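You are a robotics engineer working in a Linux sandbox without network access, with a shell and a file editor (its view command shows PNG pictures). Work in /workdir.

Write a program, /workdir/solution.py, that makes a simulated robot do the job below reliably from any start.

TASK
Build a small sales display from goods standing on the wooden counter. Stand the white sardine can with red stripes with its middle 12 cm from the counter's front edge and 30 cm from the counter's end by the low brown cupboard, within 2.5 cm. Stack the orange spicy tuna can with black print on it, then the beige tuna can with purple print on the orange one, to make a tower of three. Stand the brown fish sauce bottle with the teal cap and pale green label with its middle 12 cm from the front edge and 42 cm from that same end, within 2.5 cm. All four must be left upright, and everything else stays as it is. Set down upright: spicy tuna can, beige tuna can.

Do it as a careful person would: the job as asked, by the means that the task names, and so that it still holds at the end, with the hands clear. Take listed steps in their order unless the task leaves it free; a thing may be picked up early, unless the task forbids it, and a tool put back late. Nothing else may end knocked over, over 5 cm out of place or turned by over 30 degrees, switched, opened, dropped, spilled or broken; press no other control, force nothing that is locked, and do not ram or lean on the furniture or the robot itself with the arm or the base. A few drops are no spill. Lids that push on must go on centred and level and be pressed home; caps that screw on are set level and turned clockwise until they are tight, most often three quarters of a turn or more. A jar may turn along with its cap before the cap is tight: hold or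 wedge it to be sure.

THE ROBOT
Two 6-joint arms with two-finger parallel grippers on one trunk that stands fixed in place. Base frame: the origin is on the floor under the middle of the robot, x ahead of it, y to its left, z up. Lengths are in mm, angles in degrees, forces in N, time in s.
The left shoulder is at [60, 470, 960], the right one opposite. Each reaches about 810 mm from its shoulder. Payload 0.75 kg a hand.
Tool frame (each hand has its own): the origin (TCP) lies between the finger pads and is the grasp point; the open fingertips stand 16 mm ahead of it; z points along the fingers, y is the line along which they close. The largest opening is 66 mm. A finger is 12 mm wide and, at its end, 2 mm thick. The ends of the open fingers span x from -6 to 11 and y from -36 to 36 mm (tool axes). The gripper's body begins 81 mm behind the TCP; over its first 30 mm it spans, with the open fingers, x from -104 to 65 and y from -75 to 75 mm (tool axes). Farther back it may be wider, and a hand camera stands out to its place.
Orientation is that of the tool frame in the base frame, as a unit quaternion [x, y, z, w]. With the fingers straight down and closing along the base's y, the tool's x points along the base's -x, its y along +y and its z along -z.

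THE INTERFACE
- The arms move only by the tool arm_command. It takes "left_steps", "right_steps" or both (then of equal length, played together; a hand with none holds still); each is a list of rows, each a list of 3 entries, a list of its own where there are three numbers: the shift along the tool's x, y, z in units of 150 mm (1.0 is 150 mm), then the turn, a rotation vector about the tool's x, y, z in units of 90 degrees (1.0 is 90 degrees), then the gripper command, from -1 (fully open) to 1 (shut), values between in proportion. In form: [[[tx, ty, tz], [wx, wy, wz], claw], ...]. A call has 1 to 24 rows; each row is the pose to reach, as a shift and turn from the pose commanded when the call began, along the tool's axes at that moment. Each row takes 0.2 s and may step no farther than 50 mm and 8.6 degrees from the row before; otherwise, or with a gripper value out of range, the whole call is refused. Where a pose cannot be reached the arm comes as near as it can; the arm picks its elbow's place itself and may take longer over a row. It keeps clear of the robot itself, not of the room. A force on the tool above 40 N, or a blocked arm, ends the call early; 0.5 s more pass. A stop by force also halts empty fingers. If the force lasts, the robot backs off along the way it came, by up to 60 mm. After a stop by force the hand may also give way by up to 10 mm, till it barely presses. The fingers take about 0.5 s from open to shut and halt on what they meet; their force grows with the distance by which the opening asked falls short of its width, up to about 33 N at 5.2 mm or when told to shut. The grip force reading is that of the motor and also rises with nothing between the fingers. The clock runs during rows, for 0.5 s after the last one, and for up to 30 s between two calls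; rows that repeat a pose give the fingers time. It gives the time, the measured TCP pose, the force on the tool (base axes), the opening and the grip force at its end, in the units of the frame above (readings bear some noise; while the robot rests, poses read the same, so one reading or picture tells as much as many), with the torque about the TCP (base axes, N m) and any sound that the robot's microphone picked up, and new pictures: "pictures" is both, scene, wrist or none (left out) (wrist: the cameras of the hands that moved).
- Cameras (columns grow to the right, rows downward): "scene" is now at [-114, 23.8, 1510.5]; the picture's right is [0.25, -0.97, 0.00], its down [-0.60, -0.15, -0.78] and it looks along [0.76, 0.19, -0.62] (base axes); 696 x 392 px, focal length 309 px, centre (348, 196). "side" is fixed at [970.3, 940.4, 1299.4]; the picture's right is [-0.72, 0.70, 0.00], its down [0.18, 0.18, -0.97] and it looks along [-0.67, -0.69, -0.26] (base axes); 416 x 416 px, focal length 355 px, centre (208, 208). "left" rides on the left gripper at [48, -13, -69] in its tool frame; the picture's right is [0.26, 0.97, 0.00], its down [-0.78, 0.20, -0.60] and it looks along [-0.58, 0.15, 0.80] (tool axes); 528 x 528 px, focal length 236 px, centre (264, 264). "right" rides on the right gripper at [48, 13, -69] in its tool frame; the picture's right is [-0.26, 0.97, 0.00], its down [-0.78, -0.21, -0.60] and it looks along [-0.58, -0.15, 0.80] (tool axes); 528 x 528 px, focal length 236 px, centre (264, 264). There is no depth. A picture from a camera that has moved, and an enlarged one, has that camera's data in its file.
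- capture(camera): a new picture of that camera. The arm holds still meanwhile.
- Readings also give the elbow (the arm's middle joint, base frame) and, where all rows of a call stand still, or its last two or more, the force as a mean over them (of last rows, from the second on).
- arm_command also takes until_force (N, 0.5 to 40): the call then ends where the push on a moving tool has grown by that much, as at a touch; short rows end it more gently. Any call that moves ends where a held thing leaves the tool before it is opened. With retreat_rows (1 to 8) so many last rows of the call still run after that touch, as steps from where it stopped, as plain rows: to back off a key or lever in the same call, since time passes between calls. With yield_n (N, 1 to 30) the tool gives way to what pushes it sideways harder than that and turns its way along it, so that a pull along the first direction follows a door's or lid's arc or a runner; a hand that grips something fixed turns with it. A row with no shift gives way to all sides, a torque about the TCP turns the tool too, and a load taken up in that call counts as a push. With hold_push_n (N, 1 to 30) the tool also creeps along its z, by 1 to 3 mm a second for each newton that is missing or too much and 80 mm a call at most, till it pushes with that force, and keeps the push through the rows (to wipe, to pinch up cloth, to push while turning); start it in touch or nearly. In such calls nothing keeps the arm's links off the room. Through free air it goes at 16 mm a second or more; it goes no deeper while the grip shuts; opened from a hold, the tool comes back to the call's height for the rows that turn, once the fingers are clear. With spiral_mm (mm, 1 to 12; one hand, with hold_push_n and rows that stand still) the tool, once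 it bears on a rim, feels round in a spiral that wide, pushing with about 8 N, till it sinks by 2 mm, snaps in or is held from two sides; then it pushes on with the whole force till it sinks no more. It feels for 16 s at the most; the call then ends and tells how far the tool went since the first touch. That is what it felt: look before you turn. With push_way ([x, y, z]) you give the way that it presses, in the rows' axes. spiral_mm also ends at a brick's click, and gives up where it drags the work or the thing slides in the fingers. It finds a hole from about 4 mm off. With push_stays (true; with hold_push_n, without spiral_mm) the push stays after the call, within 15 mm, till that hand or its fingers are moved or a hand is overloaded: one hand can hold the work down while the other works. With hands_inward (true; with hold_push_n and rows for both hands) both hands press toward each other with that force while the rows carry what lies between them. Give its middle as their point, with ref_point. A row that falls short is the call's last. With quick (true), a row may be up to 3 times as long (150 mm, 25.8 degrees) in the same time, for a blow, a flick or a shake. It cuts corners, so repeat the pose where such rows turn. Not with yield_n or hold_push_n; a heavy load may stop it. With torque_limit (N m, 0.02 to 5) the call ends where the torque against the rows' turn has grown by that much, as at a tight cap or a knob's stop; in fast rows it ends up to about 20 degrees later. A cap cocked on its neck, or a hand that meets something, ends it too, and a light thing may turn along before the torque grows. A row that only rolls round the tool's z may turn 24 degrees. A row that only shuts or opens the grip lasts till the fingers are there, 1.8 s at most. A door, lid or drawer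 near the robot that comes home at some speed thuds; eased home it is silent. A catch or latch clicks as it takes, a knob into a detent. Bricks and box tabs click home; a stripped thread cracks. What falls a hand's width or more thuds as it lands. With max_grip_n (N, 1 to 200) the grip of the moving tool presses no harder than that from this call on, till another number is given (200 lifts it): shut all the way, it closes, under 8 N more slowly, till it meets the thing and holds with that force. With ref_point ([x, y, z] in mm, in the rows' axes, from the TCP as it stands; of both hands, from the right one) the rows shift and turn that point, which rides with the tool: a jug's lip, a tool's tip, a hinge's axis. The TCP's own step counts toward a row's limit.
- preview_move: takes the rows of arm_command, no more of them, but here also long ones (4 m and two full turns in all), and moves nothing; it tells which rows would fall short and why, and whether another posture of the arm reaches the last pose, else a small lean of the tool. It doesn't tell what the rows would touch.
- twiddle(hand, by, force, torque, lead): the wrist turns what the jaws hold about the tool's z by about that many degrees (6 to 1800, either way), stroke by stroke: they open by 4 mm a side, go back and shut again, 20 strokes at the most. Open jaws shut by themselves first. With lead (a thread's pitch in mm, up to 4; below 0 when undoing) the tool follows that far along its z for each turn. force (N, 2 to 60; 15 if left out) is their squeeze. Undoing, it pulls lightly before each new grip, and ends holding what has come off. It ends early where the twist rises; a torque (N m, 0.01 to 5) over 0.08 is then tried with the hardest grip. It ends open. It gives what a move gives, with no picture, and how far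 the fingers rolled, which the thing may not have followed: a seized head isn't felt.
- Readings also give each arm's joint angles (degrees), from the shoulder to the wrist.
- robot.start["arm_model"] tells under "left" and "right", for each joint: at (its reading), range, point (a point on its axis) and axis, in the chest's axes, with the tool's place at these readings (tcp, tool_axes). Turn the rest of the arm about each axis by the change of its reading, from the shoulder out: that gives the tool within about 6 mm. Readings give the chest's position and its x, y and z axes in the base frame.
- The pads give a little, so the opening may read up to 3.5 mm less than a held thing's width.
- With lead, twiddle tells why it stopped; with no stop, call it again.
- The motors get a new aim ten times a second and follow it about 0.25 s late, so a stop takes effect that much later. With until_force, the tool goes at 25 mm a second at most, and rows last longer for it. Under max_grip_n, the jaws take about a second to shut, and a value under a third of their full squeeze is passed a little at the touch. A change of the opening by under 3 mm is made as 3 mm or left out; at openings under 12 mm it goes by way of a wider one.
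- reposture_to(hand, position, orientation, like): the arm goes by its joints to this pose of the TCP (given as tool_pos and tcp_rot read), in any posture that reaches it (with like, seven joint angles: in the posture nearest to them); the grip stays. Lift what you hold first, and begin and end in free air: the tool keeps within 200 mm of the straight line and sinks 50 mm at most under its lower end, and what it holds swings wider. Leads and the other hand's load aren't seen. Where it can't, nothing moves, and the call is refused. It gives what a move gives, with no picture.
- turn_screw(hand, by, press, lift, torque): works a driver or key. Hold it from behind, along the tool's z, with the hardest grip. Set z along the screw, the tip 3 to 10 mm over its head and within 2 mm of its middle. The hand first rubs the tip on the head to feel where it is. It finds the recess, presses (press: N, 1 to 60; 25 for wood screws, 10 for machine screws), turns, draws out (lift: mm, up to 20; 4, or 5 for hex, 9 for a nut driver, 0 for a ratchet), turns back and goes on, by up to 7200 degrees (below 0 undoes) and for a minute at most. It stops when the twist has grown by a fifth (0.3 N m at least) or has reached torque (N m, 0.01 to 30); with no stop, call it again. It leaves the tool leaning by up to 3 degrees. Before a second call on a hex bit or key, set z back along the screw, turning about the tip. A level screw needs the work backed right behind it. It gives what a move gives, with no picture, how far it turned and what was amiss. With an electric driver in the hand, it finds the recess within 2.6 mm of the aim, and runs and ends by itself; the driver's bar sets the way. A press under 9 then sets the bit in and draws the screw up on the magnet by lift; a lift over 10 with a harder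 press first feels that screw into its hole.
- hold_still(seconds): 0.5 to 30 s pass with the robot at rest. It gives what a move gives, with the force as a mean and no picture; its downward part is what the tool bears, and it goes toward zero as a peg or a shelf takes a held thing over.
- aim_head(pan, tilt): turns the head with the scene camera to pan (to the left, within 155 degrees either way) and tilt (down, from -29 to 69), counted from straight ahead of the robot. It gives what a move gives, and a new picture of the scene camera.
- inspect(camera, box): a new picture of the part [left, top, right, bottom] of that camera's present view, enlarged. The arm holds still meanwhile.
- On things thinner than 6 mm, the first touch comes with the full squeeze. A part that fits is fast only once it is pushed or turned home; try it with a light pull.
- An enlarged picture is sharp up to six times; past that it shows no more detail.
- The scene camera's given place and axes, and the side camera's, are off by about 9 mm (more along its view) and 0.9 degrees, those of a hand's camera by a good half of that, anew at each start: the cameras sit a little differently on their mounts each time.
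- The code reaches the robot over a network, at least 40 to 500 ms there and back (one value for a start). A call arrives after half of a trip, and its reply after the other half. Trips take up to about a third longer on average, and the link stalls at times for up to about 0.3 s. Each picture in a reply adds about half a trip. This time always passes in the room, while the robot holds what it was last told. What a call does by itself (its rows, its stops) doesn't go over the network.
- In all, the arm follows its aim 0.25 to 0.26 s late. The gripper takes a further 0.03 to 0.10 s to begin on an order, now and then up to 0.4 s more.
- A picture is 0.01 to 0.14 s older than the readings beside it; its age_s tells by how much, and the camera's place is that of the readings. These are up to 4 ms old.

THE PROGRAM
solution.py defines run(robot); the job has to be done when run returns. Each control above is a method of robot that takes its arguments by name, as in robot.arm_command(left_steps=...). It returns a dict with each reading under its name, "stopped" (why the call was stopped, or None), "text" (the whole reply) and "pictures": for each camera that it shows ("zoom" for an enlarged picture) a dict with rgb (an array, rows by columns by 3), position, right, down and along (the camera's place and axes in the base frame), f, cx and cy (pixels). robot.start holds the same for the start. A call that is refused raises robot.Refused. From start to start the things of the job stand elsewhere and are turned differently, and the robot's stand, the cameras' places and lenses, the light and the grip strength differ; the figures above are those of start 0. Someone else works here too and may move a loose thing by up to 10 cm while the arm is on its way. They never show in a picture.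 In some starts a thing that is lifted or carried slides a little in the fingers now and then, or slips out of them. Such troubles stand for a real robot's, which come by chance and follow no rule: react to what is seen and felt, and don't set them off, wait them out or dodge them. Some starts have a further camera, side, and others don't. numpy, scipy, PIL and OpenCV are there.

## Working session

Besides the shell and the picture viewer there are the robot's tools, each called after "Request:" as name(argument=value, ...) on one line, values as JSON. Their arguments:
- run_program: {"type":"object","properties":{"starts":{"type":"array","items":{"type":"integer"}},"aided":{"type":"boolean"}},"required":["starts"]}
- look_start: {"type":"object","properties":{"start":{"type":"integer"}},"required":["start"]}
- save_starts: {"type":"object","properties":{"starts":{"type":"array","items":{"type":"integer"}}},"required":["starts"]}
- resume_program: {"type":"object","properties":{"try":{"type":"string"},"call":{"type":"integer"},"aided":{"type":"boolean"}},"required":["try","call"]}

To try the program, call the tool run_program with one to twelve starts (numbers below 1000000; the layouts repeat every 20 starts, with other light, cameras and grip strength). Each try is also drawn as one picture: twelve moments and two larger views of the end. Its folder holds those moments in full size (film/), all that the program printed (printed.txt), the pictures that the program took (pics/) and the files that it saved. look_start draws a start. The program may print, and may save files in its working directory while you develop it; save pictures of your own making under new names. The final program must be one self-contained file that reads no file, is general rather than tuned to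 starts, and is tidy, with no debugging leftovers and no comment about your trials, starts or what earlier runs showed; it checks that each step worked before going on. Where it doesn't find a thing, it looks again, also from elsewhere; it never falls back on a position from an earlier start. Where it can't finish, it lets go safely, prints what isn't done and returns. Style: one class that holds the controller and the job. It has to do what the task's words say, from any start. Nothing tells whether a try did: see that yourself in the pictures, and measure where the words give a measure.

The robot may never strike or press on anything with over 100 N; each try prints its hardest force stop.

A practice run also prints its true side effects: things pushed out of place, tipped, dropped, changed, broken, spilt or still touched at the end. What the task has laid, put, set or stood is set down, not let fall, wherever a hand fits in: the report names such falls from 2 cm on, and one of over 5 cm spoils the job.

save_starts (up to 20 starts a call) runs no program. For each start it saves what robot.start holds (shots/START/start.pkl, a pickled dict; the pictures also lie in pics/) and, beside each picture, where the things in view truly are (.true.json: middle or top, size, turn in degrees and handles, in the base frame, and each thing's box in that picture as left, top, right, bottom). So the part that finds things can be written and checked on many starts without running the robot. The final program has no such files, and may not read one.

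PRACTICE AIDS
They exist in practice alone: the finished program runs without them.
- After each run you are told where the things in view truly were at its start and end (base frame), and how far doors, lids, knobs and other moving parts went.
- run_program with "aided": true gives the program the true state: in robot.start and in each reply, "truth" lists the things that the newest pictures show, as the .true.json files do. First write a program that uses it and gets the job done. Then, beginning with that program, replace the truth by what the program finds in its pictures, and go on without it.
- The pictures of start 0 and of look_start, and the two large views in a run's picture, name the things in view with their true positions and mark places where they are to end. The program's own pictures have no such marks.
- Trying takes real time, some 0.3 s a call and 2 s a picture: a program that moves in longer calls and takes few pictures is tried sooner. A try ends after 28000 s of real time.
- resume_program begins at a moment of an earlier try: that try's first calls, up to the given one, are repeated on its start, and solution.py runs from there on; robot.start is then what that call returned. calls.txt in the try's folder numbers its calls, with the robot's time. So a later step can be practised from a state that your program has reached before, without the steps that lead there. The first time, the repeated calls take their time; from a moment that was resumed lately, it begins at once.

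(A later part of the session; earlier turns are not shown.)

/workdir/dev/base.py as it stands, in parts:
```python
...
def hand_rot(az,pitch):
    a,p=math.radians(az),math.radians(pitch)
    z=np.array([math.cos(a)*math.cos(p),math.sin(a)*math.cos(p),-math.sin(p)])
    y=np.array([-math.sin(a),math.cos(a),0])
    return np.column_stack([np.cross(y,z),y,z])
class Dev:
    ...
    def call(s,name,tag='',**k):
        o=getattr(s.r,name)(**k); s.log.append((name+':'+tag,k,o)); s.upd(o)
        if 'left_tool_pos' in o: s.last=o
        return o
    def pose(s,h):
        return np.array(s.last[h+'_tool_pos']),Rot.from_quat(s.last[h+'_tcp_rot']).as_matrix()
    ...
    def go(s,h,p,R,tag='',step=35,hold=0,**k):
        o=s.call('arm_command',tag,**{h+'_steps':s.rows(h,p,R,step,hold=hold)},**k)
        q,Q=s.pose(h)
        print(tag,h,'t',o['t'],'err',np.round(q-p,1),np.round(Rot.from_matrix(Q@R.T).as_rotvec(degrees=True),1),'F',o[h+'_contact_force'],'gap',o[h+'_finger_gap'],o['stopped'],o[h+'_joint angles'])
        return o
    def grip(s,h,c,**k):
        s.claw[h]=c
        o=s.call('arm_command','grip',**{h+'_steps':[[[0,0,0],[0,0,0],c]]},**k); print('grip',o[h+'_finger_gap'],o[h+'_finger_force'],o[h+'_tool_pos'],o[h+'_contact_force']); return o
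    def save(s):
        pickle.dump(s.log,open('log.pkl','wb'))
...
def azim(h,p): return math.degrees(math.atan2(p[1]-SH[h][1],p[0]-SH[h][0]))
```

View /workdir/pics/a.png

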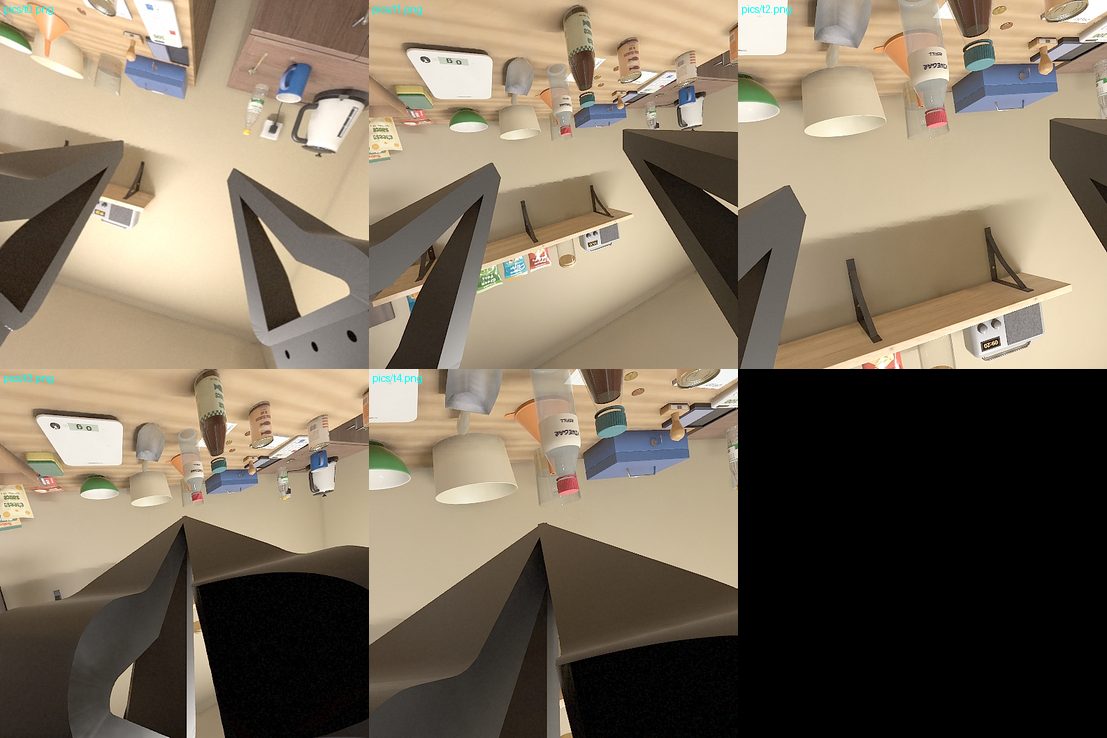

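View /workdir/pics/b.png

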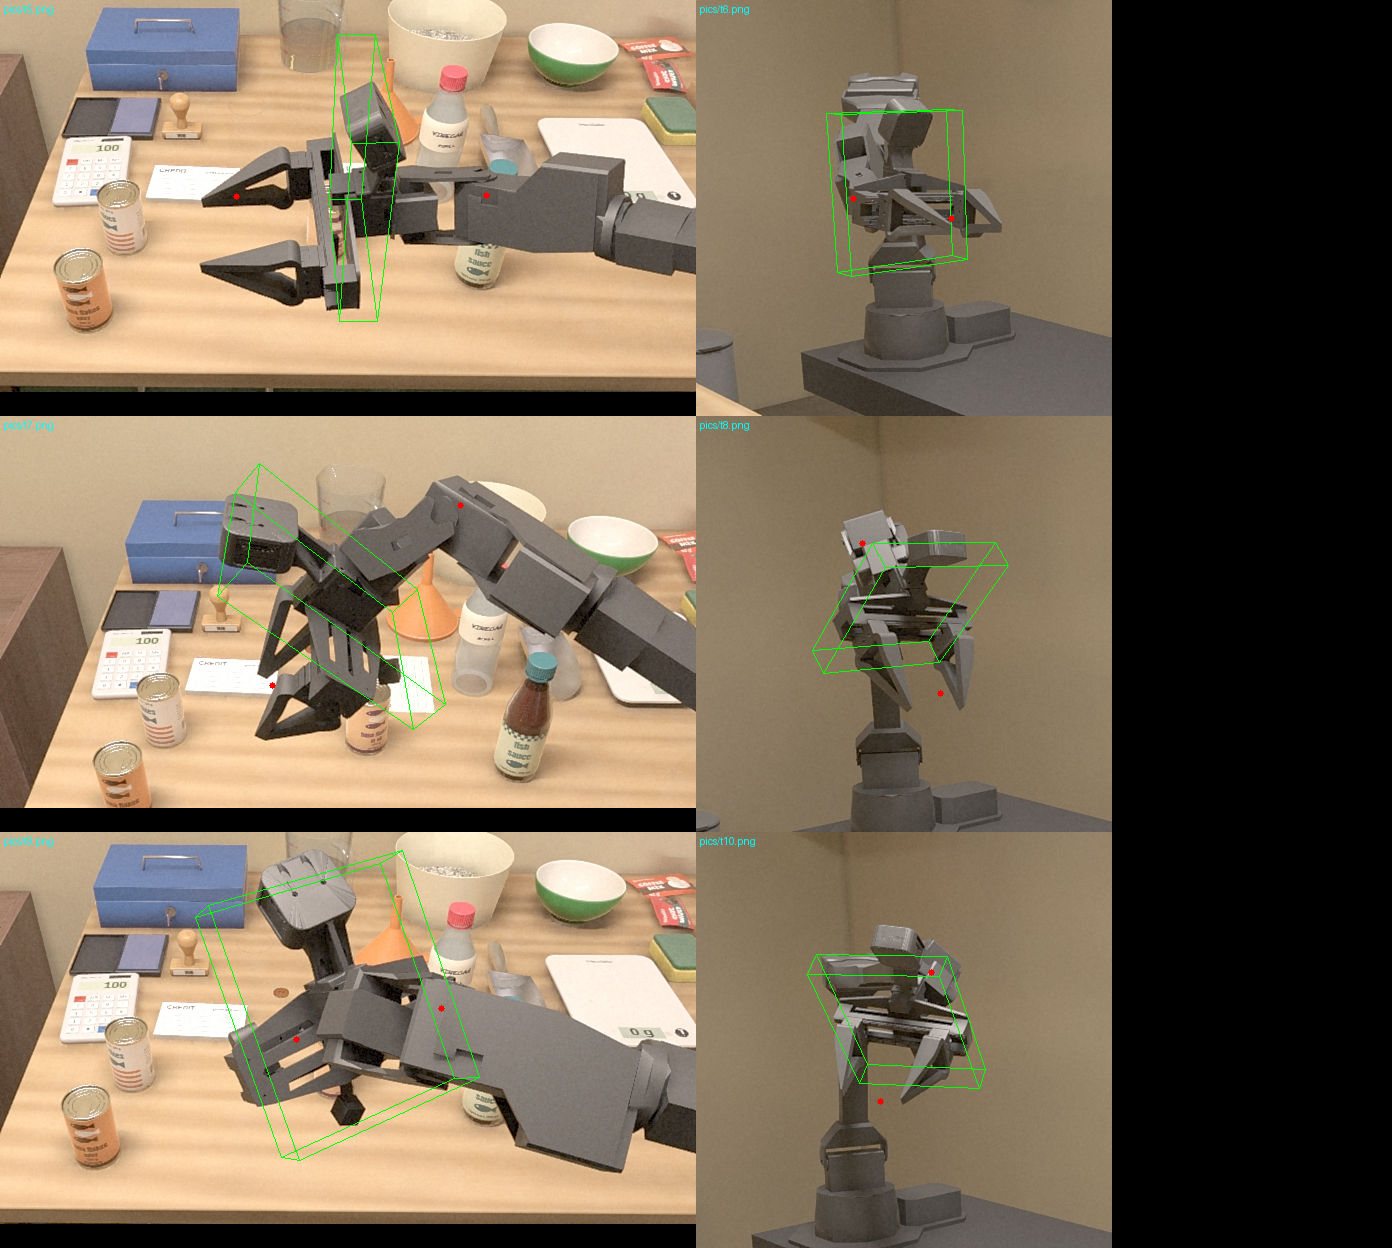

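```bash
cd /workdir; cat dev/base.py > solution.py; cat >> solution.py <<'E'
def run(robot):
    d=Dev(robot); h='right'
    np.set_printoptions(suppress=True,precision=1)
    try:
        d.go('left',[300,450,1160],hand_rot(-12,25),'park')
        P=np.array([450,20,1000.]); R=hand_rot(azim(h,P),45)
        d.go(h,P+[0,0,100],R,'a'); d.go(h,P,R,'a')
        for i in range(4):
            d.call('hold_still',seconds=0.5); print('hold',d.pose(h)[0]-P,d.last[h+'_contact_force'])
        f=R[:,2].copy(); f[2]=0; f/=np.linalg.norm(f); l=R[:,1]; up=np.array([0,0,1.]); B=np.array([f,l,up])
        def step(v,n=1,hold=2,**k):
            q,Q=d.pose(h)
            rows=[[list(Q.T@(B.T@np.array(v,float))*min(1,(i+1)/n)/150),[0,0,0],d.claw[h]] for i in range(n+hold)]
            o=d.call('arm_command',right_steps=rows,**k)
            q2,Q2=d.pose(h)
            print(v,k,'t',o['t'],'moved',B@(q2-q),'at',B@(q2-P),'F',B@np.array(o[h+'_contact_force']),o['stopped'])
        for ax in range(3):
            for s in(2,2,2,2,-2,-2,-2,-2,-2,-2,4,4,-4):
                v=[0,0,0]; v[ax]=s; step(v)
        d.grip(h,1)
        step([0,0,-110],n=5)
        step([0,0,-10],until_force=6,n=2)
        step([0,0,-40],until_force=6,n=10)
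        for i in range(4): step([0,0,-3])
        for i in range(8): step([0,0,3])
        step([0,0,-40],until_force=3,n=20)
        print(d.last['text'][:200])
        step([0,0,0]); step([0,0,100],n=5)
    finally: d.save()
E
```

```text
(no output)
```

Request:
run_program(starts=[0])

```text
start 0: the program ran to its end; ended at 82 s after 65 calls; force stops 0; side effects: none; picture: runs/004_start0/film.png
truly, at the start (base frame, mm): sardine can middle [588.0, 199.0, 888.0], turned -134.0 degrees; counter front top [505.0, -319.0, 845.0], turned -90.0 degrees; spicy tuna can middle [460.0, 222.0, 889.0], turned -88.0 degrees; tuna can middle [578.0, -66.0, 889.0], turned -64.0 degrees; fish sauce bottle middle [532.0, -252.0, 930.0], turned -107.0 degrees; fish sauce cap middle [532.0, -252.0, 1011.0], turned -107.0 degrees
truly, at the end (base frame, mm): sardine can middle [588.0, 199.0, 888.0], turned -134.0 degrees; counter front top [505.0, -319.0, 845.0], turned -90.0 degrees; spicy tuna can middle [460.0, 222.0, 889.0], turned -88.0 degrees; tuna can middle [578.0, -66.0, 889.0], turned -64.0 degrees; fish sauce bottle middle [532.0, -252.0, 930.0], turned -107.0 degrees; coin middle [675.0, -10.0, 846.0], turned -90.0 degrees; credit slip pad middle [705.0, 120.0, 849.0], turned -93.0 degrees; top counter drawer middle [639.0, 88.0, 731.0], slid to 0.0 (shut 0.0, open 475.0); fish sauce cap middle [532.0, -252.0, 1011.0], turned -107.0 degrees; coin middle [730.0, -50.0, 846.0], turned -40.0 degrees; credit slip middle [700.0, -128.0, 846.0], its own corners [[635.0, -164.0, 845.0], [762.0, -168.0, 845.0], [765.0, -92.0, 845.0], [638.0, -88.0, 845.0]], 100% lying open; coin middle [780.0, 5.0, 846.0], turned 10.0 degrees; empty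 refill bottle middle [700.0, -225.0, 942.0], turned -90.0 degrees; refill bottle cap middle [700.0, -225.0, 1033.0], turned -90.0 degrees; calculator middle [730.0, 270.0, 855.0], turned -86.0 degrees; second counter drawer middle [639.0, 88.0, 599.0], slid to 0.0 (shut 0.0, open 475.0)
truly, parts that move: top counter drawer slides from 0 (shut) to 475 (open) mm: 0 at the start, 0 to 0 on the way, 0 at the end; second counter drawer slides from 0 (shut) to 475 (open) mm: 0 at the start, 0 to 0 on the way, 0 at the end
 F [-4.1  0.5 -3.8] None
[0, 0, 4] {} t 55.5 moved [-1.1 -0.1 -0.1] at [  3.3  -0.4 -11.2] F [-8.4  0.4 -5.3] None
[0, 0, -4] {} t 56.7 moved [ 0.1 -0.   0.4] at [  3.4  -0.5 -10.8] F [-1.   0.3 -1.3] None
grip 0.0 25.9 [452.2, 23.5, 989.8] [4.5, 6.1, 1.1]
[0, 0, -110] {} t 59.8 moved [  3.8  -0.8 -95.6] at [   7.9   -0.3 -105.8] F [3.6 0.4 5.9] None
[0, 0, -10] {'until_force': 6} t 61.2 moved [  0.1  -0.  -10.1] at [   8.1   -0.3 -115.9] F [3.2 0.3 5.4] None
[0, 0, -40] {'until_force': 6} t 63.4 moved [  1.   -0.2 -18.6] at [   9.1   -0.5 -134.5] F [-3.3  1.3 -1.5] stopped in row 8 (right hand): the force on the tool changed by as much as was asked; the commanded pose now lies on the row's line, as far along as the tool got
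[0, 0, -3] {} t 64.6 moved [ 0.   0.1 -0.1] at [   9.1   -0.4 -134.6] F [-3.2  1.1  1.7] None
[0, 0, -3] {} t 65.8 moved [-0.1  0.1  0. ] at [   9.1   -0.3 -134.6] F [-2.5  0.1  3.6] None
[0, 0, -3] {} t 67.0 moved [ 1.2 -0.6  1.1] at [  10.3   -0.9 -133.5] F [ 0.2 -1.8  5.6] None
[0, 0, -3] {} t 68.1 moved [ 0.6 -0.1 -0.9] at [  10.9   -0.9 -134.4] F [-4.3  0.3  7.3] None
[0, 0, 3] {} t 69.3 moved [-0.  -0.1  0. ] at [  10.8   -1.1 -134.4] F [-6.1 -1.4  4.3] None
[0, 0, 3] {} t 70.5 moved [0. 0. 0.] at [  10.8   -1.1 -134.4] F [-5.3 -0.8  2.2] None
[0, 0, 3] {} t 71.7 moved [-0.1  0.   0.1] at [  10.7   -1.1 -134.3] F [-2.5  0.3  0. ] None
[0, 0, 3] {} t 72.9 moved [-0.3  0.1  0. ] at [  10.4   -1.  -134.3] F [-0.1  0.4 -1.9] None
[0, 0, 3] {} t 74.0 moved [-0.6  0.4 -0.1] at [   9.8   -0.5 -134.4] F [ 2.3  1.9 -2.9] None
[0, 0, 3] {} t 75.2 moved [-0.6  0.   0.1] at [   9.1   -0.5 -134.3] F [ 5.2  0.9 -4.2] None
[0, 0, 3] {} t 76.4 moved [-1.1 -0.2 -0.3] at [   8.    -0.8 -134.6] F [ 2.7 -0.3 -5.1] None
[0, 0, 3] {} t 77.6 moved [-0.6  0.   0. ] at [   7.4   -0.8 -134.6] F [ 5.6 -0.9 -5.6] None
[0, 0, -40] {'until_force': 3} t 78.9 moved [0.3 0.6 0.5] at [   7.7   -0.2 -134.1] F [-1.2  0.5  0.5] stopped in row 4 (right hand): the force on the tool changed by as much as was asked; the commanded pose now lies on the row's line, as far along as the tool got
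t: 78.9
left_tool_pos: [298.7, 450.5, 1157.2]
left_tcp_rot: [0.09, 0.839, -0.053, 0.534]
left_contact_force: [2.0, -1.8, 0.9]
left_moment: [0.08, 0.03, 0.03]
left_finger_gap: 65.9
left_finger_force: 0
[0, 0, 0] {} t 80.1 moved [ 1.9 -0.6  2. ] at [   9.5   -0.7 -132.1] F [10.1 -0.3  2. ] None
[0, 0, 100] {} t 82.1 moved [-3.5 -0.7 77.6] at [  6.   -1.5 -54.5] F [-0.8 -0.3 -7.7] None
```

```bash
cd /workdir; cat runs/004_start0/printed.txt | cut -c1-200
```

```text
park left t 2.7 err [ 0.2  0.4 -0.7] [0.5 0.4 0. ] F [6.7, 1.6, 9.7] gap 65.9 None [-15.3, -58.3, 0.0, 133.4, 33.4, 48.2, -36.6]
a right t 5.3 err [-3.2 -2.8  4.6] [-0.1  0.2 -0.3] F [-9.9, -12.9, -4.1] gap 65.9 None [51.6, 25.9, 0.0, 56.0, -0.3, 53.4, 0.5]
a right t 6.4 err [1.  3.7 4.3] [ 0.6 -0.2  0.2] F [1.6, 2.5, 6.8] gap 65.9 None [51.6, 27.6, 0.0, 72.7, 0.3, 34.1, -0.1]
hold [1.2 3.6 3.4] [1.9, 1.9, 5.8]
hold [1.3 3.4 3. ] [1.0, 1.3, 5.3]
hold [1.2 3.4 2.5] [1.7, 0.9, 5.8]
hold [1.2 3.4 2.1] [0.8, -0.4, 5.0]
[2, 0, 0] {} t 11.9 moved [ 0.3 -0.2 -3.5] at [ 3.7  1.  -1.4] F [-18.9   0.2  -2.7] None
[2, 0, 0] {} t 13.1 moved [2.7 0.1 1. ] at [ 6.4  1.1 -0.4] F [-19.9   0.4  -2.9] None
[2, 0, 0] {} t 14.2 moved [ 1.5 -0.2  0. ] at [ 7.9  0.9 -0.4] F [-18.7   1.3  -4.7] None
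[2, 0, 0] {} t 15.4 moved [ 1.6  0.  -0.5] at [ 9.6  1.  -0.9] F [-20.    0.6  -3.4] None
[-2, 0, 0] {} t 16.6 moved [ 0.1 -0.1  0. ] at [ 9.6  0.9 -0.9] F [-6.4  0.9  1.3] None
[-2, 0, 0] {} t 17.8 moved [-1.4  0.  -3.9] at [ 8.2  0.9 -4.8] F [9.8 1.4 4. ] None
[-2, 0, 0] {} t 19.0 moved [-1.4 -0.3 -4.3] at [ 6.8  0.6 -9.1] F [12.4  0.8  3.5] None
[-2, 0, 0] {} t 20.1 moved [-1.5 -0.3 -3.4] at [  5.4   0.3 -12.5] F [14.9  1.   2.7] None
[-2, 0, 0] {} t 21.3 moved [-2.4 -0.1 -5.8] at [  3.    0.2 -18.3] F [19.8  0.7  0.7] None
[-2, 0, 0] {} t 22.5 moved [-2.1  0.  -4.5] at [  1.    0.2 -22.8] F [22.3 -0.5  0.2] None
[4, 0, 0] {} t 23.7 moved [ 2.3 -0.1  5.4] at [  3.2   0.1 -17.4] F [-5.8 -0.1 -6.6] None
[4, 0, 0] {} t 24.9 moved [3.1 0.  8.3] at [ 6.3  0.1 -9.1] F [-12.1   0.7  -3.6] None
[-4, 0, 0] {} t 26.0 moved [-2.1 -0.3 -4.5] at [  4.2  -0.1 -13.6] F [15.9  0.4  2.5] None
[0, 2, 0] {} t 27.2 moved [-0.1 -0.2  0.1] at [  4.1  -0.3 -13.5] F [ 9.4 -0.3 -0.7] None
[0, 2, 0] {} t 28.4 moved [0.2 2.1 0.1] at [  4.3   1.8 -13.4] F [ 3.6 -1.2 -1.5] None
[0, 2, 0] {} t 29.6 moved [-0.2  1.7  0.4] at [  4.1   3.5 -13. ] F [ 2.7 -1.1 -1.5] None
[0, 2, 0] {} t 30.8 moved [0.2 1.8 0.2] at [  4.3   5.3 -12.8] F [ 1.4 -1.2 -2.4] None
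[0, -2, 0] {} t 31.9 moved [0.  0.1 0.1] at [  4.3   5.5 -12.7] F [7.  0.4 0.5] None
[0, -2, 0] {} t 33.1 moved [-0.  -0.6  0.1] at [  4.3   4.8 -12.6] F [ 4.6  1.3 -0.9] None
[0, -2, 0] {} t 34.3 moved [ 0.1 -2.1  0. ] at [  4.4   2.8 -12.6] F [ 3.7  0.5 -0.4] None
[0, -2, 0] {} t 35.5 moved [-0.1 -1.7  0.1] at [  4.4   1.1 -12.5] F [-0.2  0.5 -2.6] None
[0, -2, 0] {} t 36.6 moved [-0.  -2.1  0.5] at [  4.4  -1.  -12. ] F [-0.1  0.4 -1.4] None
[0, -2, 0] {} t 37.8 moved [ 0.2 -2.3  0.2] at [  4.5  -3.3 -11.8] F [ 1.7  0.8 -1.2] None
[0, 4, 0] {} t 39.0 moved [-0.  1.  0.] at [  4.5  -2.3 -11.8] F [ 8.3 -1.1  1.2] None
[0, 4, 0] {} t 40.2 moved [-0.   4.2  0. ] at [  4.5   1.9 -11.8] F [ 4.7 -0.1  0.1] None
[0, -4, 0] {} t 41.4 moved [-0.1 -1.8  0.1] at [  4.4   0.1 -11.7] F [ 0.5  0.9 -1. ] None
[0, 0, 2] {} t 42.5 moved [-0.2 -0.   0.1] at [  4.1   0.1 -11.6] F [-2.8 -0.3 -4.1] None
[0, 0, 2] {} t 43.7 moved [-0.  -0.1  1. ] at [  4.1  -0.  -10.6] F [-6.6  0.1 -4.9] None
[0, 0, 2] {} t 44.9 moved [-0.4 -0.1  0.1] at [  3.7  -0.1 -10.5] F [-2.3  0.7 -5.3] None
[0, 0, 2] {} t 46.1 moved [-0.2 -0.   0.9] at [ 3.5 -0.2 -9.6] F [-7.3  0.3 -6.3] None
[0, 0, -2] {} t 47.2 moved [ 0.1 -0.   0.4] at [ 3.6 -0.2 -9.2] F [ 2.9  0.8 -3. ] None
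[0, 0, -2] {} t 48.4 moved [0.9 0.2 1. ] at [ 4.5 -0.  -8.2] F [11.5  0.2  1.1] None
[0, 0, -2] {} t 49.6 moved [ 0.4 -0.   0.4] at [ 4.9 -0.1 -7.8] F [13.8  0.2  3.5] None
[0, 0, -2] {} t 50.8 moved [-0.2 -0.3 -1.3] at [ 4.7 -0.3 -9.1] F [13.1  0.1  3.3] None
[0, 0, -2] {} t 52.0 moved [ 0.2 -0.1 -0.3] at [ 4.9 -0.4 -9.4] F [10.4 -0.7  4.7] None
[0, 0, -2] {} t 53.1 moved [-0.2  0.1 -1.5] at [  4.7  -0.3 -10.9] F [7.8 0.5 3.2] None
[0, 0, 4] {} t 54.3 moved [-0.4 -0.  -0.2] at [  4.4  -0.4 -11.1] F [-4.1  0.5 -3.8] None
[0, 0, 4] {} t 55.5 moved [-1.1 -0.1 -0.1] at [  3.3  -0.4 -11.2] F [-8.4  0.4 -5.3] None
[0, 0, -4] {} t 56.7 moved [ 0.1 -0.   0.4] at [  3.4  -0.5 -10.8] F [-1.   0.3 -1.3] None
grip 0.0 25.9 [452.2, 23.5, 989.8] [4.5, 6.1, 1.1]
[0, 0, -110] {} t 59.8 moved [  3.8  -0.8 -95.6] at [   7.9   -0.3 -105.8] F [3.6 0.4 5.9] None
[0, 0, -10] {'until_force': 6} t 61.2 moved [  0.1  -0.  -10.1] at [   8.1   -0.3 -115.9] F [3.2 0.3 5.4] None
[0, 0, -40] {'until_force': 6} t 63.4 moved [  1.   -0.2 -18.6] at [   9.1   -0.5 -134.5] F [-3.3  1.3 -1.5] stopped in row 8 (right hand): the force on the tool changed by as much as was asked; the c
[0, 0, -3] {} t 64.6 moved [ 0.   0.1 -0.1] at [   9.1   -0.4 -134.6] F [-3.2  1.1  1.7] None
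[0, 0, -3] {} t 65.8 moved [-0.1  0.1  0. ] at [   9.1   -0.3 -134.6] F [-2.5  0.1  3.6] None
[0, 0, -3] {} t 67.0 moved [ 1.2 -0.6  1.1] at [  10.3   -0.9 -133.5] F [ 0.2 -1.8  5.6] None
[0, 0, -3] {} t 68.1 moved [ 0.6 -0.1 -0.9] at [  10.9   -0.9 -134.4] F [-4.3  0.3  7.3] None
[0, 0, 3] {} t 69.3 moved [-0.  -0.1  0. ] at [  10.8   -1.1 -134.4] F [-6.1 -1.4  4.3] None
[0, 0, 3] {} t 70.5 moved [0. 0. 0.] at [  10.8   -1.1 -134.4] F [-5.3 -0.8  2.2] None
[0, 0, 3] {} t 71.7 moved [-0.1  0.   0.1] at [  10.7   -1.1 -134.3] F [-2.5  0.3  0. ] None
[0, 0, 3] {} t 72.9 moved [-0.3  0.1  0. ] at [  10.4   -1.  -134.3] F [-0.1  0.4 -1.9] None
[0, 0, 3] {} t 74.0 moved [-0.6  0.4 -0.1] at [   9.8   -0.5 -134.4] F [ 2.3  1.9 -2.9] None
[0, 0, 3] {} t 75.2 moved [-0.6  0.   0.1] at [   9.1   -0.5 -134.3] F [ 5.2  0.9 -4.2] None
[0, 0, 3] {} t 76.4 moved [-1.1 -0.2 -0.3] at [   8.    -0.8 -134.6] F [ 2.7 -0.3 -5.1] None
[0, 0, 3] {} t 77.6 moved [-0.6  0.   0. ] at [   7.4   -0.8 -134.6] F [ 5.6 -0.9 -5.6] None
[0, 0, -40] {'until_force': 3} t 78.9 moved [0.3 0.6 0.5] at [   7.7   -0.2 -134.1] F [-1.2  0.5  0.5] stopped in row 4 (right hand): the force on the tool changed by as much as was asked; the command
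t: 78.9
left_tool_pos: [298.7, 450.5, 1157.2]
left_tcp_rot: [0.09, 0.839, -0.053, 0.534]
left_contact_force: [2.0, -1.8, 0.9]
left_moment: [0.08, 0.03, 0.03]
left_finger_gap: 65.9
left_finger_force: 0
[0, 0, 0] {} t 80.1 moved [ 1.9 -0.6  2. ] at [   9.5   -0.7 -132.1] F [10.1 -0.3  2. ] None
[0, 0, 100] {} t 82.1 moved [-3.5 -0.7 77.6] at [  6.   -1.5 -54.5] F [-0.8 -0.3 -7.7] None
```

```bash
cd /workdir; cat > dev/e3.py <<'E'
import sys; sys.path.insert(0,'dev')
from base import *
np.set_printoptions(suppress=True,precision=2,linewidth=200)
def fk(m,q):
    T=np.eye(4)
    for a,p,ax,qq in zip(m['at'],m['point'],m['axis'],q):
        ax=np.array(ax)
        if np.linalg.norm(ax)<.5: continue
        R=Rot.from_rotvec(ax/np.linalg.norm(ax)*math.radians(qq-a)).as_matrix(); M=np.eye(4); M[:3,:3]=R; M[:3,3]=np.array(p)-R@p; T=T@M
    return T[:3,:3]@m['tcp']+T[:3,3]+[0,0,960], T[:3,:3]@np.array(m['tool_axes']).T
from scipy.optimize import least_squares
def ik(m,p,R,q0):
    def f(q):
        a,B=fk(m,q); return np.r_[a-p,Rot.from_matrix(B@R.T).as_rotvec()*200,(q-q0)*0.01]
    return least_squares(f,np.array(q0,float)).x
if __name__=='__main__':
  for run,h,lo,hi in(('004_start0','right',0,22),('002_start0','left',0,99),('003_start0','right',0,99)):
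    L=pickle.load(open(f'runs/{run}/log.pkl','rb')); s=L[0][2]; m=s['arm_model'][h]
    if run[2]=='4':
        P=np.array(m['point']); print(np.linalg.norm(P[3]-P[1]),np.linalg.norm(P[5]-P[3]),np.linalg.norm(P[5]-m['tcp']))
    p=np.array(s[h+'_tool_pos']);R=Rot.from_quat(s[h+'_tcp_rot']).as_matrix(); ql=np.array(s[h+'_joint angles'])
    for n,k,o in L[1:hi]:
        if n.startswith('arm_c') and h+'_steps' in k:
            r=k[h+'_steps'][-1]; p=p+R@np.array(r[0])*150; R=R@Rot.from_rotvec(np.array(r[1])*math.pi/2).as_matrix()
            q=np.array(o[h+'_joint angles']); qm=ik(m,np.array(o[h+'_tool_pos']),Rot.from_quat(o[h+'_tcp_rot']).as_matrix(),q); qc=ik(m,p,R,q)
            i=[0,1,3,4,5,6]
            print('dq',(qm-ql)[i],'e',(qc-qm)[i],'dp',p-o[h+'_tool_pos']); ql=qm
    print()
E
python3 dev/e3.py
```

```text
305.8685011569514 300.0471296313297 199.81286244884234
dq [ -9.57   0.86   9.38  -0.53 -55.55 -60.46] e [-0.19  0.77 -0.2   0.44 -0.75 -0.62] dp [ 3.2   2.7  -5.03]
dq [ -0.08   1.79  16.72   0.67 -19.33  -0.8 ] e [-0.26  0.73  0.4   0.31 -0.73 -0.68] dp [ 2.38 -0.73 -9.32]
dq [-0.01  0.39  0.31 -0.19 -0.37  0.15] e [-0.25  0.76 -0.6   0.5  -0.08 -0.82] dp [ 3.11  1.04 -3.64]
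dq [-0.01  0.47 -0.91  0.09  0.3  -0.06] e [-0.24  0.71 -0.39  0.39 -0.09 -0.75] dp [ 2.75  0.41 -4.64]
dq [-0.02  0.33 -0.54  0.02  0.22 -0.03] e [-0.22  0.81 -0.56  0.36 -0.02 -0.71] dp [ 2.89  0.88 -4.65]
dq [ 0.04  0.39 -0.57 -0.22  0.23  0.17] e [-0.26  0.85 -0.7   0.58  0.04 -0.87] dp [ 3.13  1.15 -4.16]
dq [-0.01  0.01 -0.02  0.01  0.01 -0.02] e [-0.25  0.41  0.04  0.57 -0.26 -0.87] dp [ 1.79 -0.42 -4.15]
dq [-0.02  0.02  0.54  0.14 -0.17 -0.17] e [-0.23 -0.03  0.21  0.44 -0.38 -0.71] dp [ 1.45 -0.89 -0.24]
dq [-0.03  0.    0.7   0.   -0.43  0.02] e [-0.2  -0.46  0.21  0.44 -0.24 -0.74] dp [ 0.81 -1.16  4.05]
dq [-0.06  0.01  0.47  0.18 -0.08 -0.23] e [-0.15 -0.88  0.44  0.27 -0.44 -0.52] dp [ 0.28 -1.43  7.43]
dq [ 0.05  0.02  0.82 -0.31 -0.24  0.34] e [-0.19 -1.31  0.31  0.58 -0.48 -0.87] dp [ 0.43 -1.1  13.2 ]
dq [-0.02 -0.05  0.78  0.14 -0.34 -0.17] e [-0.17 -1.67  0.22  0.45 -0.41 -0.71] dp [ 0.5  -1.07 17.65]
dq [-0.02 -0.02 -0.75  0.03  0.2  -0.03] e [-0.15 -0.83 -0.42  0.4  -0.05 -0.67] dp [ 1.47  0.37 12.38]
dq [-0.02 -0.03 -1.24  0.12  0.55 -0.09] e [-0.13  0.03 -0.59  0.27 -0.03 -0.56] dp [2.05 1.11 4.17]
dq [ 0.   -0.1   0.88 -0.14 -0.44  0.03] e [-0.13 -0.7  -0.07  0.42 -0.15 -0.6 ] dp [ 0.67 -0.23  8.63]
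dq [ 0.04  0.   -0.06 -0.33  0.12  0.4 ] e [ 0.06 -0.71 -0.01  0.45 -0.28 -0.59] dp [-1.    1.21  8.53]

dq [ 31.55 -26.97  24.73  13.5  -30.83  26.02] e [ 0.51 -0.77  0.64 -0.06 -0.85  0.46] dp [-0.6 -2.   0.3]
dq [ 1.45 -0.95  0.97 -0.82 -1.62  1.03] e [-0.4  -0.6   0.31  0.67 -0.09 -0.08] dp [-1.6  -1.    0.99]
dq [ 48.96   7.3   10.23 -15.24 -39.99  24.92] e [-0.34  0.61  0.11  1.71 -0.95 -1.18] dp [ 2.08 -2.61 -1.83]
dq [ -0.34  13.68  20.87  -0.27 -34.38   0.29] e [ 0.13  0.61  0.18 -2.68 -0.74  3.51] dp [-0.45 -1.6  -2.89]
dq [ 0.18  0.21  0.51  6.02 -0.21 -5.42] e [-0.19 -0.14  0.16 -6.86 -0.17  7.32] dp [-0.66 -0.12  0.19]
dq [ -0.33  17.54  -6.55  -3.63 -10.25   3.18] e [-0.06  0.63 -1.03 -0.99 -0.71  1.57] dp [ 5.85 -4.15  4.03]
dq [-0.01  1.05 -1.26  0.18 -0.85 -0.39] e [-0.05  0.29 -0.94 -0.73 -0.35  1.6 ] dp [ 5.04 -3.47  4.87]

dq [-102.    -75.68   84.69   60.57  -33.77 -132.9 ] e [ 1.8   0.38 -0.04 -0.47 -1.62  0.53] dp [ 3.31  1.5  -0.63]
dq [-1.06  0.04  0.38  1.2   0.36 -1.03] e [ 2.87  0.35 -0.41 -1.67 -1.99  1.56] dp [ 2.91  3.   -1.33]
dq [-0.53  0.26 -0.04  0.28  0.54 -0.18] e [ 3.39  0.08 -0.38 -1.95 -2.53  1.74] dp [ 2.91  3.9  -1.13]
dq [ 90.41  61.76 -34.76  46.17 -32.02 -42.45] e [ 0.12  1.22 -0.98 -0.14  0.63  0.28] dp [ 0.59  4.74 -3.74]
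dq [  5.67  12.42 -48.48 -84.34  30.86  79.15] e [ 0.32  0.86 -0.82 -0.46  0.31  0.46] dp [ 0.01  3.12 -4.14]
dq [ 16.17 -14.54  27.69 -58.79 -16.59  84.4 ] e [ 0.12 -0.71 -0.   -0.48  0.52  0.32] dp [-0.64 -3.58  6.36]
```

```bash
cd /workdir; cat > dev/p_head.py <<'E'
"""Builds a sales display: a tower of three cans with a fish sauce bottle beside it."""
import itertools
import math

import cv2
import numpy as np
from scipy.optimize import least_squares
from scipy.spatial.transform import Rotation

UP = np.array([0.0, 0.0, 1.0])
COUNTER_Z = 845.0
RADIUS = 27.0
SARDINE, SPICY, TUNA, BOTTLE = "sardine can", "spicy tuna can", "beige tuna can", "fish sauce bottle"
HEIGHT = {SARDINE: 86.0, SPICY: 88.0, TUNA: 88.0, BOTTLE: 173.0}

SHOULDER = {"left": np.array([60.0, 470.0, 960.0]), "right": np.array([60.0, -470.0, 960.0])}
UPPER_ARM, FOREARM, HAND = 306.0, 300.0, 200.0
# Play that friction leaves between command and position in the first three joints.
PLAY = np.radians([0.35, 1.9, 0.8])
# The open hand as balls in the tool frame: x, y, z, radius.
HAND_BALLS = np.array(
    [[2, s * y, z, r] for s in (-1, 1) for y, z, r in ((36, 9, 9), (41, -15, 12), (48, -40, 17), (48, -64, 19))]
    + [[0, y, -96, 24] for y in (-56, -28, 0, 28, 56)]
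    + [[55, 0, -78, 24], [-45, 0, -105, 22], [-80, 0, -105, 33], [0, 0, -135, 35], [0, 0, -170, 36], [0, 0, -200, 40]],
    dtype=float)


class DisplayBuilder:
E
cat > dev/p_motion.py <<'E'
    # ------------------------------------------------------------------ kinematics

    @staticmethod
    def hand_axes(heading, pitch):
        """Tool axes for fingers that point along heading, pitched down, and close level (degrees)."""
        a, p = math.radians(heading), math.radians(pitch)
        z = np.array([math.cos(a) * math.cos(p), math.sin(a) * math.cos(p), -math.sin(p)])
        y = np.array([-math.sin(a), math.cos(a), 0.0])
        return np.column_stack([np.cross(y, z), y, z])

    @staticmethod
    def bearing(side, point):
        offset = np.asarray(point)[:2] - SHOULDER[side][:2]
        return math.degrees(math.atan2(offset[1], offset[0]))

    @staticmethod
    def arm_frame(side, joints):
        """Wrist point and forearm axes for the waist, shoulder and elbow angles."""
        yaw, lift, bend = joints
        out = np.array([math.cos(yaw), math.sin(yaw), 0.0])
        across = np.array([-out[1], out[0], 0.0])
        along = out * math.cos(lift - bend) + UP * math.sin(lift - bend)
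        wrist = SHOULDER[side] + UPPER_ARM * (out * math.cos(lift) + UP * math.sin(lift)) + FOREARM * along
        return wrist, np.column_stack([along, across, np.cross(along, across)])

    def split_pose(self, side, tcp, axes):
        """A tool pose as the first three joint angles and the tool's axes seen from the forearm."""
        d = tcp - HAND * axes[:, 2] - SHOULDER[side]
        span = min(max(np.linalg.norm(d), 50.0), UPPER_ARM + FOREARM - 1.0)
        lift = math.atan2(d[2], math.hypot(d[0], d[1]))
        lift += math.acos((UPPER_ARM ** 2 + span ** 2 - FOREARM ** 2) / (2 * UPPER_ARM * span))
        bend = math.acos((span ** 2 - UPPER_ARM ** 2 - FOREARM ** 2) / (2 * UPPER_ARM * FOREARM))
        joints = np.array([math.atan2(d[1], d[0]), lift, bend])
        return joints, self.arm_frame(side, joints)[1].T @ axes

    def join_pose(self, side, joints, wrist_axes):
        wrist, forearm = self.arm_frame(side, joints)
        axes = forearm @ wrist_axes
        return wrist + HAND * axes[:, 2], axes

    def pose(self, side):
        return np.array(self.now[side + "_tool_pos"]), Rotation.from_quat(self.now[side + "_tcp_rot"]).as_matrix()

    def between(self, side, start, end, step):
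        """Poses after start up to end, on a straight line, with the hand swinging along with the arm."""
        (p0, r0), (p1, r1) = start, end
        swing = lambda p: Rotation.from_euler("z", self.bearing(side, p), degrees=True)
        first, last = swing(p0).inv() * Rotation.from_matrix(r0), swing(p1).inv() * Rotation.from_matrix(r1)
        turn = (first.inv() * last).as_rotvec()
        angle = math.degrees(np.linalg.norm(turn)) + abs(self.bearing(side, p1) - self.bearing(side, p0))
        count = max(1, math.ceil(np.linalg.norm(p1 - p0) / step), math.ceil(angle * 5.5 / step))
        points = [p0 + (p1 - p0) * (i + 1) / count for i in range(count)]
        return [(p, (swing(p) * first * Rotation.from_rotvec(turn * (i + 1) / count)).as_matrix())
                for i, p in enumerate(points)]

    # ------------------------------------------------------------------ motion

    def call(self, control, **arguments):
        reply = getattr(self.robot, control)(**arguments)
        if "left_tool_pos" in reply:
            self.now = reply
        return reply

    def play_rows(self, side, path, rest=1, **options):
        """Runs up to 24 rows through (joints, wrist axes), leading each joint by its play."""
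        joints, wrist_axes = self.split_pose(side, *self.pose(side))
        lead = self.lead[side].copy()
        origin, frame = self.join_pose(side, joints + lead, wrist_axes)
        rows, previous = [], joints
        for goal, goal_axes in path:
            change = goal - previous
            lead = np.where(np.abs(change) > 4e-4, np.sign(change) * PLAY / 2, lead)
            tcp, axes = self.join_pose(side, goal + lead, goal_axes)
            turn = Rotation.from_matrix(frame.T @ axes).as_rotvec(degrees=True)
            rows.append([(frame.T @ (tcp - origin) / 150).tolist(), (turn / 90).tolist(), self.claw[side]])
            previous = goal
        reply = self.call("arm_command", **{side + "_steps": rows + rows[-1:] * rest}, **options)
        reached = self.split_pose(side, *self.pose(side))[0]
        self.lead[side] = np.zeros(3) if reply["stopped"] else np.clip(previous + lead - reached, -PLAY / 2, PLAY / 2)
        return reply

    def travel(self, side, *poses, step=24.0):
        """Moves through the poses; returns the reason if the arm was stopped on the way."""
        path, start = [], self.pose(side)
        for end in poses:
            path += [self.split_pose(side, *p) for p in self.between(side, start, end, step)]
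            start = end
        for part in np.array_split(np.arange(len(path)), math.ceil(len(path) / 22)):
            reply = self.play_rows(side, [path[i] for i in part])
            if reply["stopped"]:
                return reply["stopped"]
        return None

    def nudge(self, side, target, step=6.0, **options):
        """A short move of the TCP by the first three joints alone, so that the wrist's play stays out of it."""
        tcp, axes = self.pose(side)
        joints, wrist_axes = self.split_pose(side, tcp, axes)
        goal = least_squares(lambda q: self.join_pose(side, q, wrist_axes)[0] - target, joints).x
        count = min(22, max(1, math.ceil(np.linalg.norm(target - tcp) / step)))
        path = [(joints + (goal - joints) * (i + 1) / count, wrist_axes) for i in range(count)]
        return self.play_rows(side, path, **options)["stopped"]

    def settle(self, side, target, level=1.5, upward=3.0):
        """Nudges the TCP until it reads within the given level and upward distances of the target."""
        for _ in range(5):
            miss = target - self.pose(side)[0]
            if np.linalg.norm(miss[:2]) < level and abs(miss[2]) < upward:
                break
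            stopped = self.nudge(side, target)
            if stopped:
                return stopped
        return None

    def set_claw(self, side, *values):
        self.claw[side] = values[-1]
        self.call("arm_command", **{side + "_steps": [[[0, 0, 0], [0, 0, 0], v] for v in values]})

    def park_pose(self, side):
        """Raised at the side: out of the head's view of the goods, with the wall behind the fingertips."""
        heading = -18.0 if side == "left" else 18.0
        out = self.hand_axes(heading, 0.0)[:, 2]
        return SHOULDER[side] + 340.0 * out + 250.0 * UP, self.hand_axes(heading, 33.0)

E
cat > dev/p_plan.py <<'E'
    # ------------------------------------------------------------------ room for the arm

    def arm_balls(self, side, tcp, axes):
        """Hand and forearm as balls (x, y, z, radius), or None where the arm can't stand so."""
        wrist = tcp - HAND * axes[:, 2]
        offset = wrist - SHOULDER[side]
        if not 190.0 < np.linalg.norm(offset) < 592.0 or np.linalg.norm(offset[:2]) < 110.0:
            return None
        joints, wrist_axes = self.split_pose(side, tcp, axes)
        ahead, aside, above = wrist_axes[:, 2]
        if ahead < -0.1 or (abs(aside) > 0.08 and above > 0.7 * abs(aside)):
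            return None
        forearm = self.arm_frame(side, joints)[1][:, 0]
        hand = np.column_stack([tcp + HAND_BALLS[:, :3] @ axes.T, HAND_BALLS[:, 3]])
        return np.vstack([hand] + [[*(wrist - back * forearm), r] for back, r in ((50, 48), (95, 48), (150, 32), (210, 32))])

    def room(self, balls, skip=()):
        """Least gap between the balls and the goods, the counter and the clutter at its back."""
        centres, radii = balls[:, :3], balls[:, 3]
        gap = np.min(centres[:, 2] - COUNTER_Z - radii) + 8.0
        behind = (centres - self.corner) @ self.inward - 300.0
        gap = min(gap, np.min(np.maximum(-behind, centres[:, 2] - COUNTER_Z - 200.0) - radii) + 25.0)
        for name, (foot, axis) in self.goods.items():
            if name in skip:
                continue
            along = (centres - foot) @ axis
            radial = np.linalg.norm(centres - foot - np.outer(along, axis), axis=1)
            for radius, top in ((RADIUS, 120.0), (18.0, HEIGHT[name])) if name == BOTTLE else ((RADIUS, HEIGHT[name]),):
                beyond = np.maximum(np.maximum(along - top, -along), 0.0)
                gap = min(gap, np.min(np.hypot(np.maximum(radial - radius, 0.0), beyond) - radii))
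        return gap

    def room_at(self, side, poses, skip=()):
        gap = math.inf
        for tcp, axes in poses:
            balls = self.arm_balls(side, tcp, axes)
            if balls is None:
                return -math.inf
            gap = min(gap, self.room(balls, skip))
        return gap

    def best_heading(self, side, tcp, pitch, skip):
        """(cost, axes) of the heading from which the hand best gets to tcp along its fingers, or None."""
        options = []
        for swing in (0, 15, -15, 30, -30, 45, -45, 60, -60, 75, -75, 90, -90):
            axes = self.hand_axes(self.bearing(side, tcp) + swing, pitch)
            poses = [(tcp - back * axes[:, 2], axes) for back in (0, 30, 60, 90)] + [(tcp + 20 * UP, axes)]
            gap = self.room_at(side, poses, skip)
            if gap > 10.0:
                options.append((abs(swing) / 6 + max(0.0, 30.0 - gap), axes))
        return min(options, key=lambda o: o[0], default=None)

E
cat > dev/logw.py <<'E'


import pickle as _pk
class _Log:
    def __init__(s,robot):
        s._r=robot; s.start=robot.start; s.Refused=robot.Refused; s.log=[('start',{},robot.start)]; s.truth={}; s._u(robot.start)
    def _u(s,o):
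        for t in o.get('truth') or []: s.truth[t['name']]=t
    def __getattr__(s,n):
        f=getattr(s._r,n)
        def g(**k):
            o=f(**k); s.log.append((n,k,o)); s._u(o); return o
        return g
    def note(s,**k): s.log.append(('note',k,{}))
    def save(s): _pk.dump(s.log,open('log.pkl','wb'))
E
cat > dev/x_collect.py <<'E'
    def __init__(self, robot):
        self.robot=robot; self.now=robot.start
        self.claw={'left':-1.,'right':-1.}; self.lead={s:np.zeros(3) for s in SHOULDER}
    def project(self,c,P):
        d=np.asarray(P,float)-c['position']; z=d@c['along']
        return np.stack([c['cx']+c['f']*(d@c['right'])/z,c['cy']+c['f']*(d@c['down'])/z],-1)
    def collect(self):
        np.set_printoptions(precision=1,suppress=True)
        r=self.robot; T=r.truth; N={SARDINE:'sardine can',SPICY:'spicy tuna can',TUNA:'tuna can',BOTTLE:'fish sauce bottle'}
        for s in SHOULDER:
            p,R=self.pose(s)
            print('park',self.travel(s,(np.array([p[0],p[1],1170.]),R),self.park_pose(s)),self.pose(s)[0]-self.park_pose(s)[0],self.now[s+'_joint angles'])
            r.note(tag='tips',side=s); self.call('capture',camera=s)
        r.note(tag='head'); c=self.call('aim_head',pan=0,tilt=48)['pictures']['scene']
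        top=T['counter front']['top']
        self.corner=np.array([top[0]-130,top[1]+670,845.]); self.inward=np.array([1.,0,0])
        def zoom(P,tag,pad=4):
            uv=self.project(c,P); r.note(tag=tag); self.call('inspect',camera='scene',box=[*map(float,uv.min(0)-pad),*map(float,uv.max(0)+pad)])
        zoom([self.corner+v for v in([-30,40,0],[-30,-800,0],[330,40,100],[330,-800,180])],'over')
        zoom([self.corner+v for v in([-20,30,0],[-20,-400,0],[300,30,100],[300,-400,100])],'halfL')
        zoom([self.corner+v for v in([-20,-350,0],[-20,-750,0],[300,-350,180],[300,-750,180])],'halfR')
        for name in (SARDINE,SPICY,TUNA,BOTTLE):
            self.goods={n:(np.array([*T[m]['centre'][:2],845.]),UP) for n,m in N.items()}
            s='left' if name in(SARDINE,SPICY) else 'right'
            tcp=self.goods[name][0]+UP*(70 if name==BOTTLE else 57)
            opts=[]
            for pitch in (20,25,30,35,40,45,50,55,60,70):
                if name==BOTTLE and pitch>30: continue
                o=self.best_heading(s,tcp,pitch,(name,))
                if o: opts.append((o[0]+abs(pitch-{SARDINE:55,SPICY:55,TUNA:40,BOTTLE:22}[name])/(1 if name==TUNA else 2),pitch,o[1]))
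            if not opts: print(name,'no plan'); continue
            cost,pitch,R=min(opts,key=lambda o:o[0]); z=R[:,2]
            print(name,s,'cost',round(cost,1),'pitch',pitch,'swing',round(math.degrees(math.atan2(z[1],z[0]))-self.bearing(s,tcp)))
            hi=tcp-z*130; hi[2]=1110
            if self.pose(s)[0][2]<1100: self.travel(s,(np.r_[self.pose(s)[0][:2],1110],self.pose(s)[1]))
            self.travel(s,(hi,R))
            for back,up in((130,40),(85,10),(60,8)):
                P=tcp-z*back+UP*up
                st=self.travel(s,(P,R)); e0=self.pose(s)[0]-P; n=len(r.log); self.settle(s,P)
                print('  ',back,st,e0,len(r.log)-n,self.pose(s)[0]-P,self.now[s+'_joint angles'])
                r.note(tag='hand',side=s,name=N[name],back=back); self.call('capture',camera=s)
            self.travel(s,(tcp-z*110+UP*20,R),(hi,R))
            if name in(SPICY,BOTTLE): self.travel(s,self.park_pose(s))

def run(robot):
    r=_Log(robot)
    try: DisplayBuilder(r).collect()
    finally: r.save()
E
cat dev/p_head.py dev/p_motion.py dev/p_plan.py dev/x_collect.py dev/logw.py > solution.py
```

```text
(no output)
```

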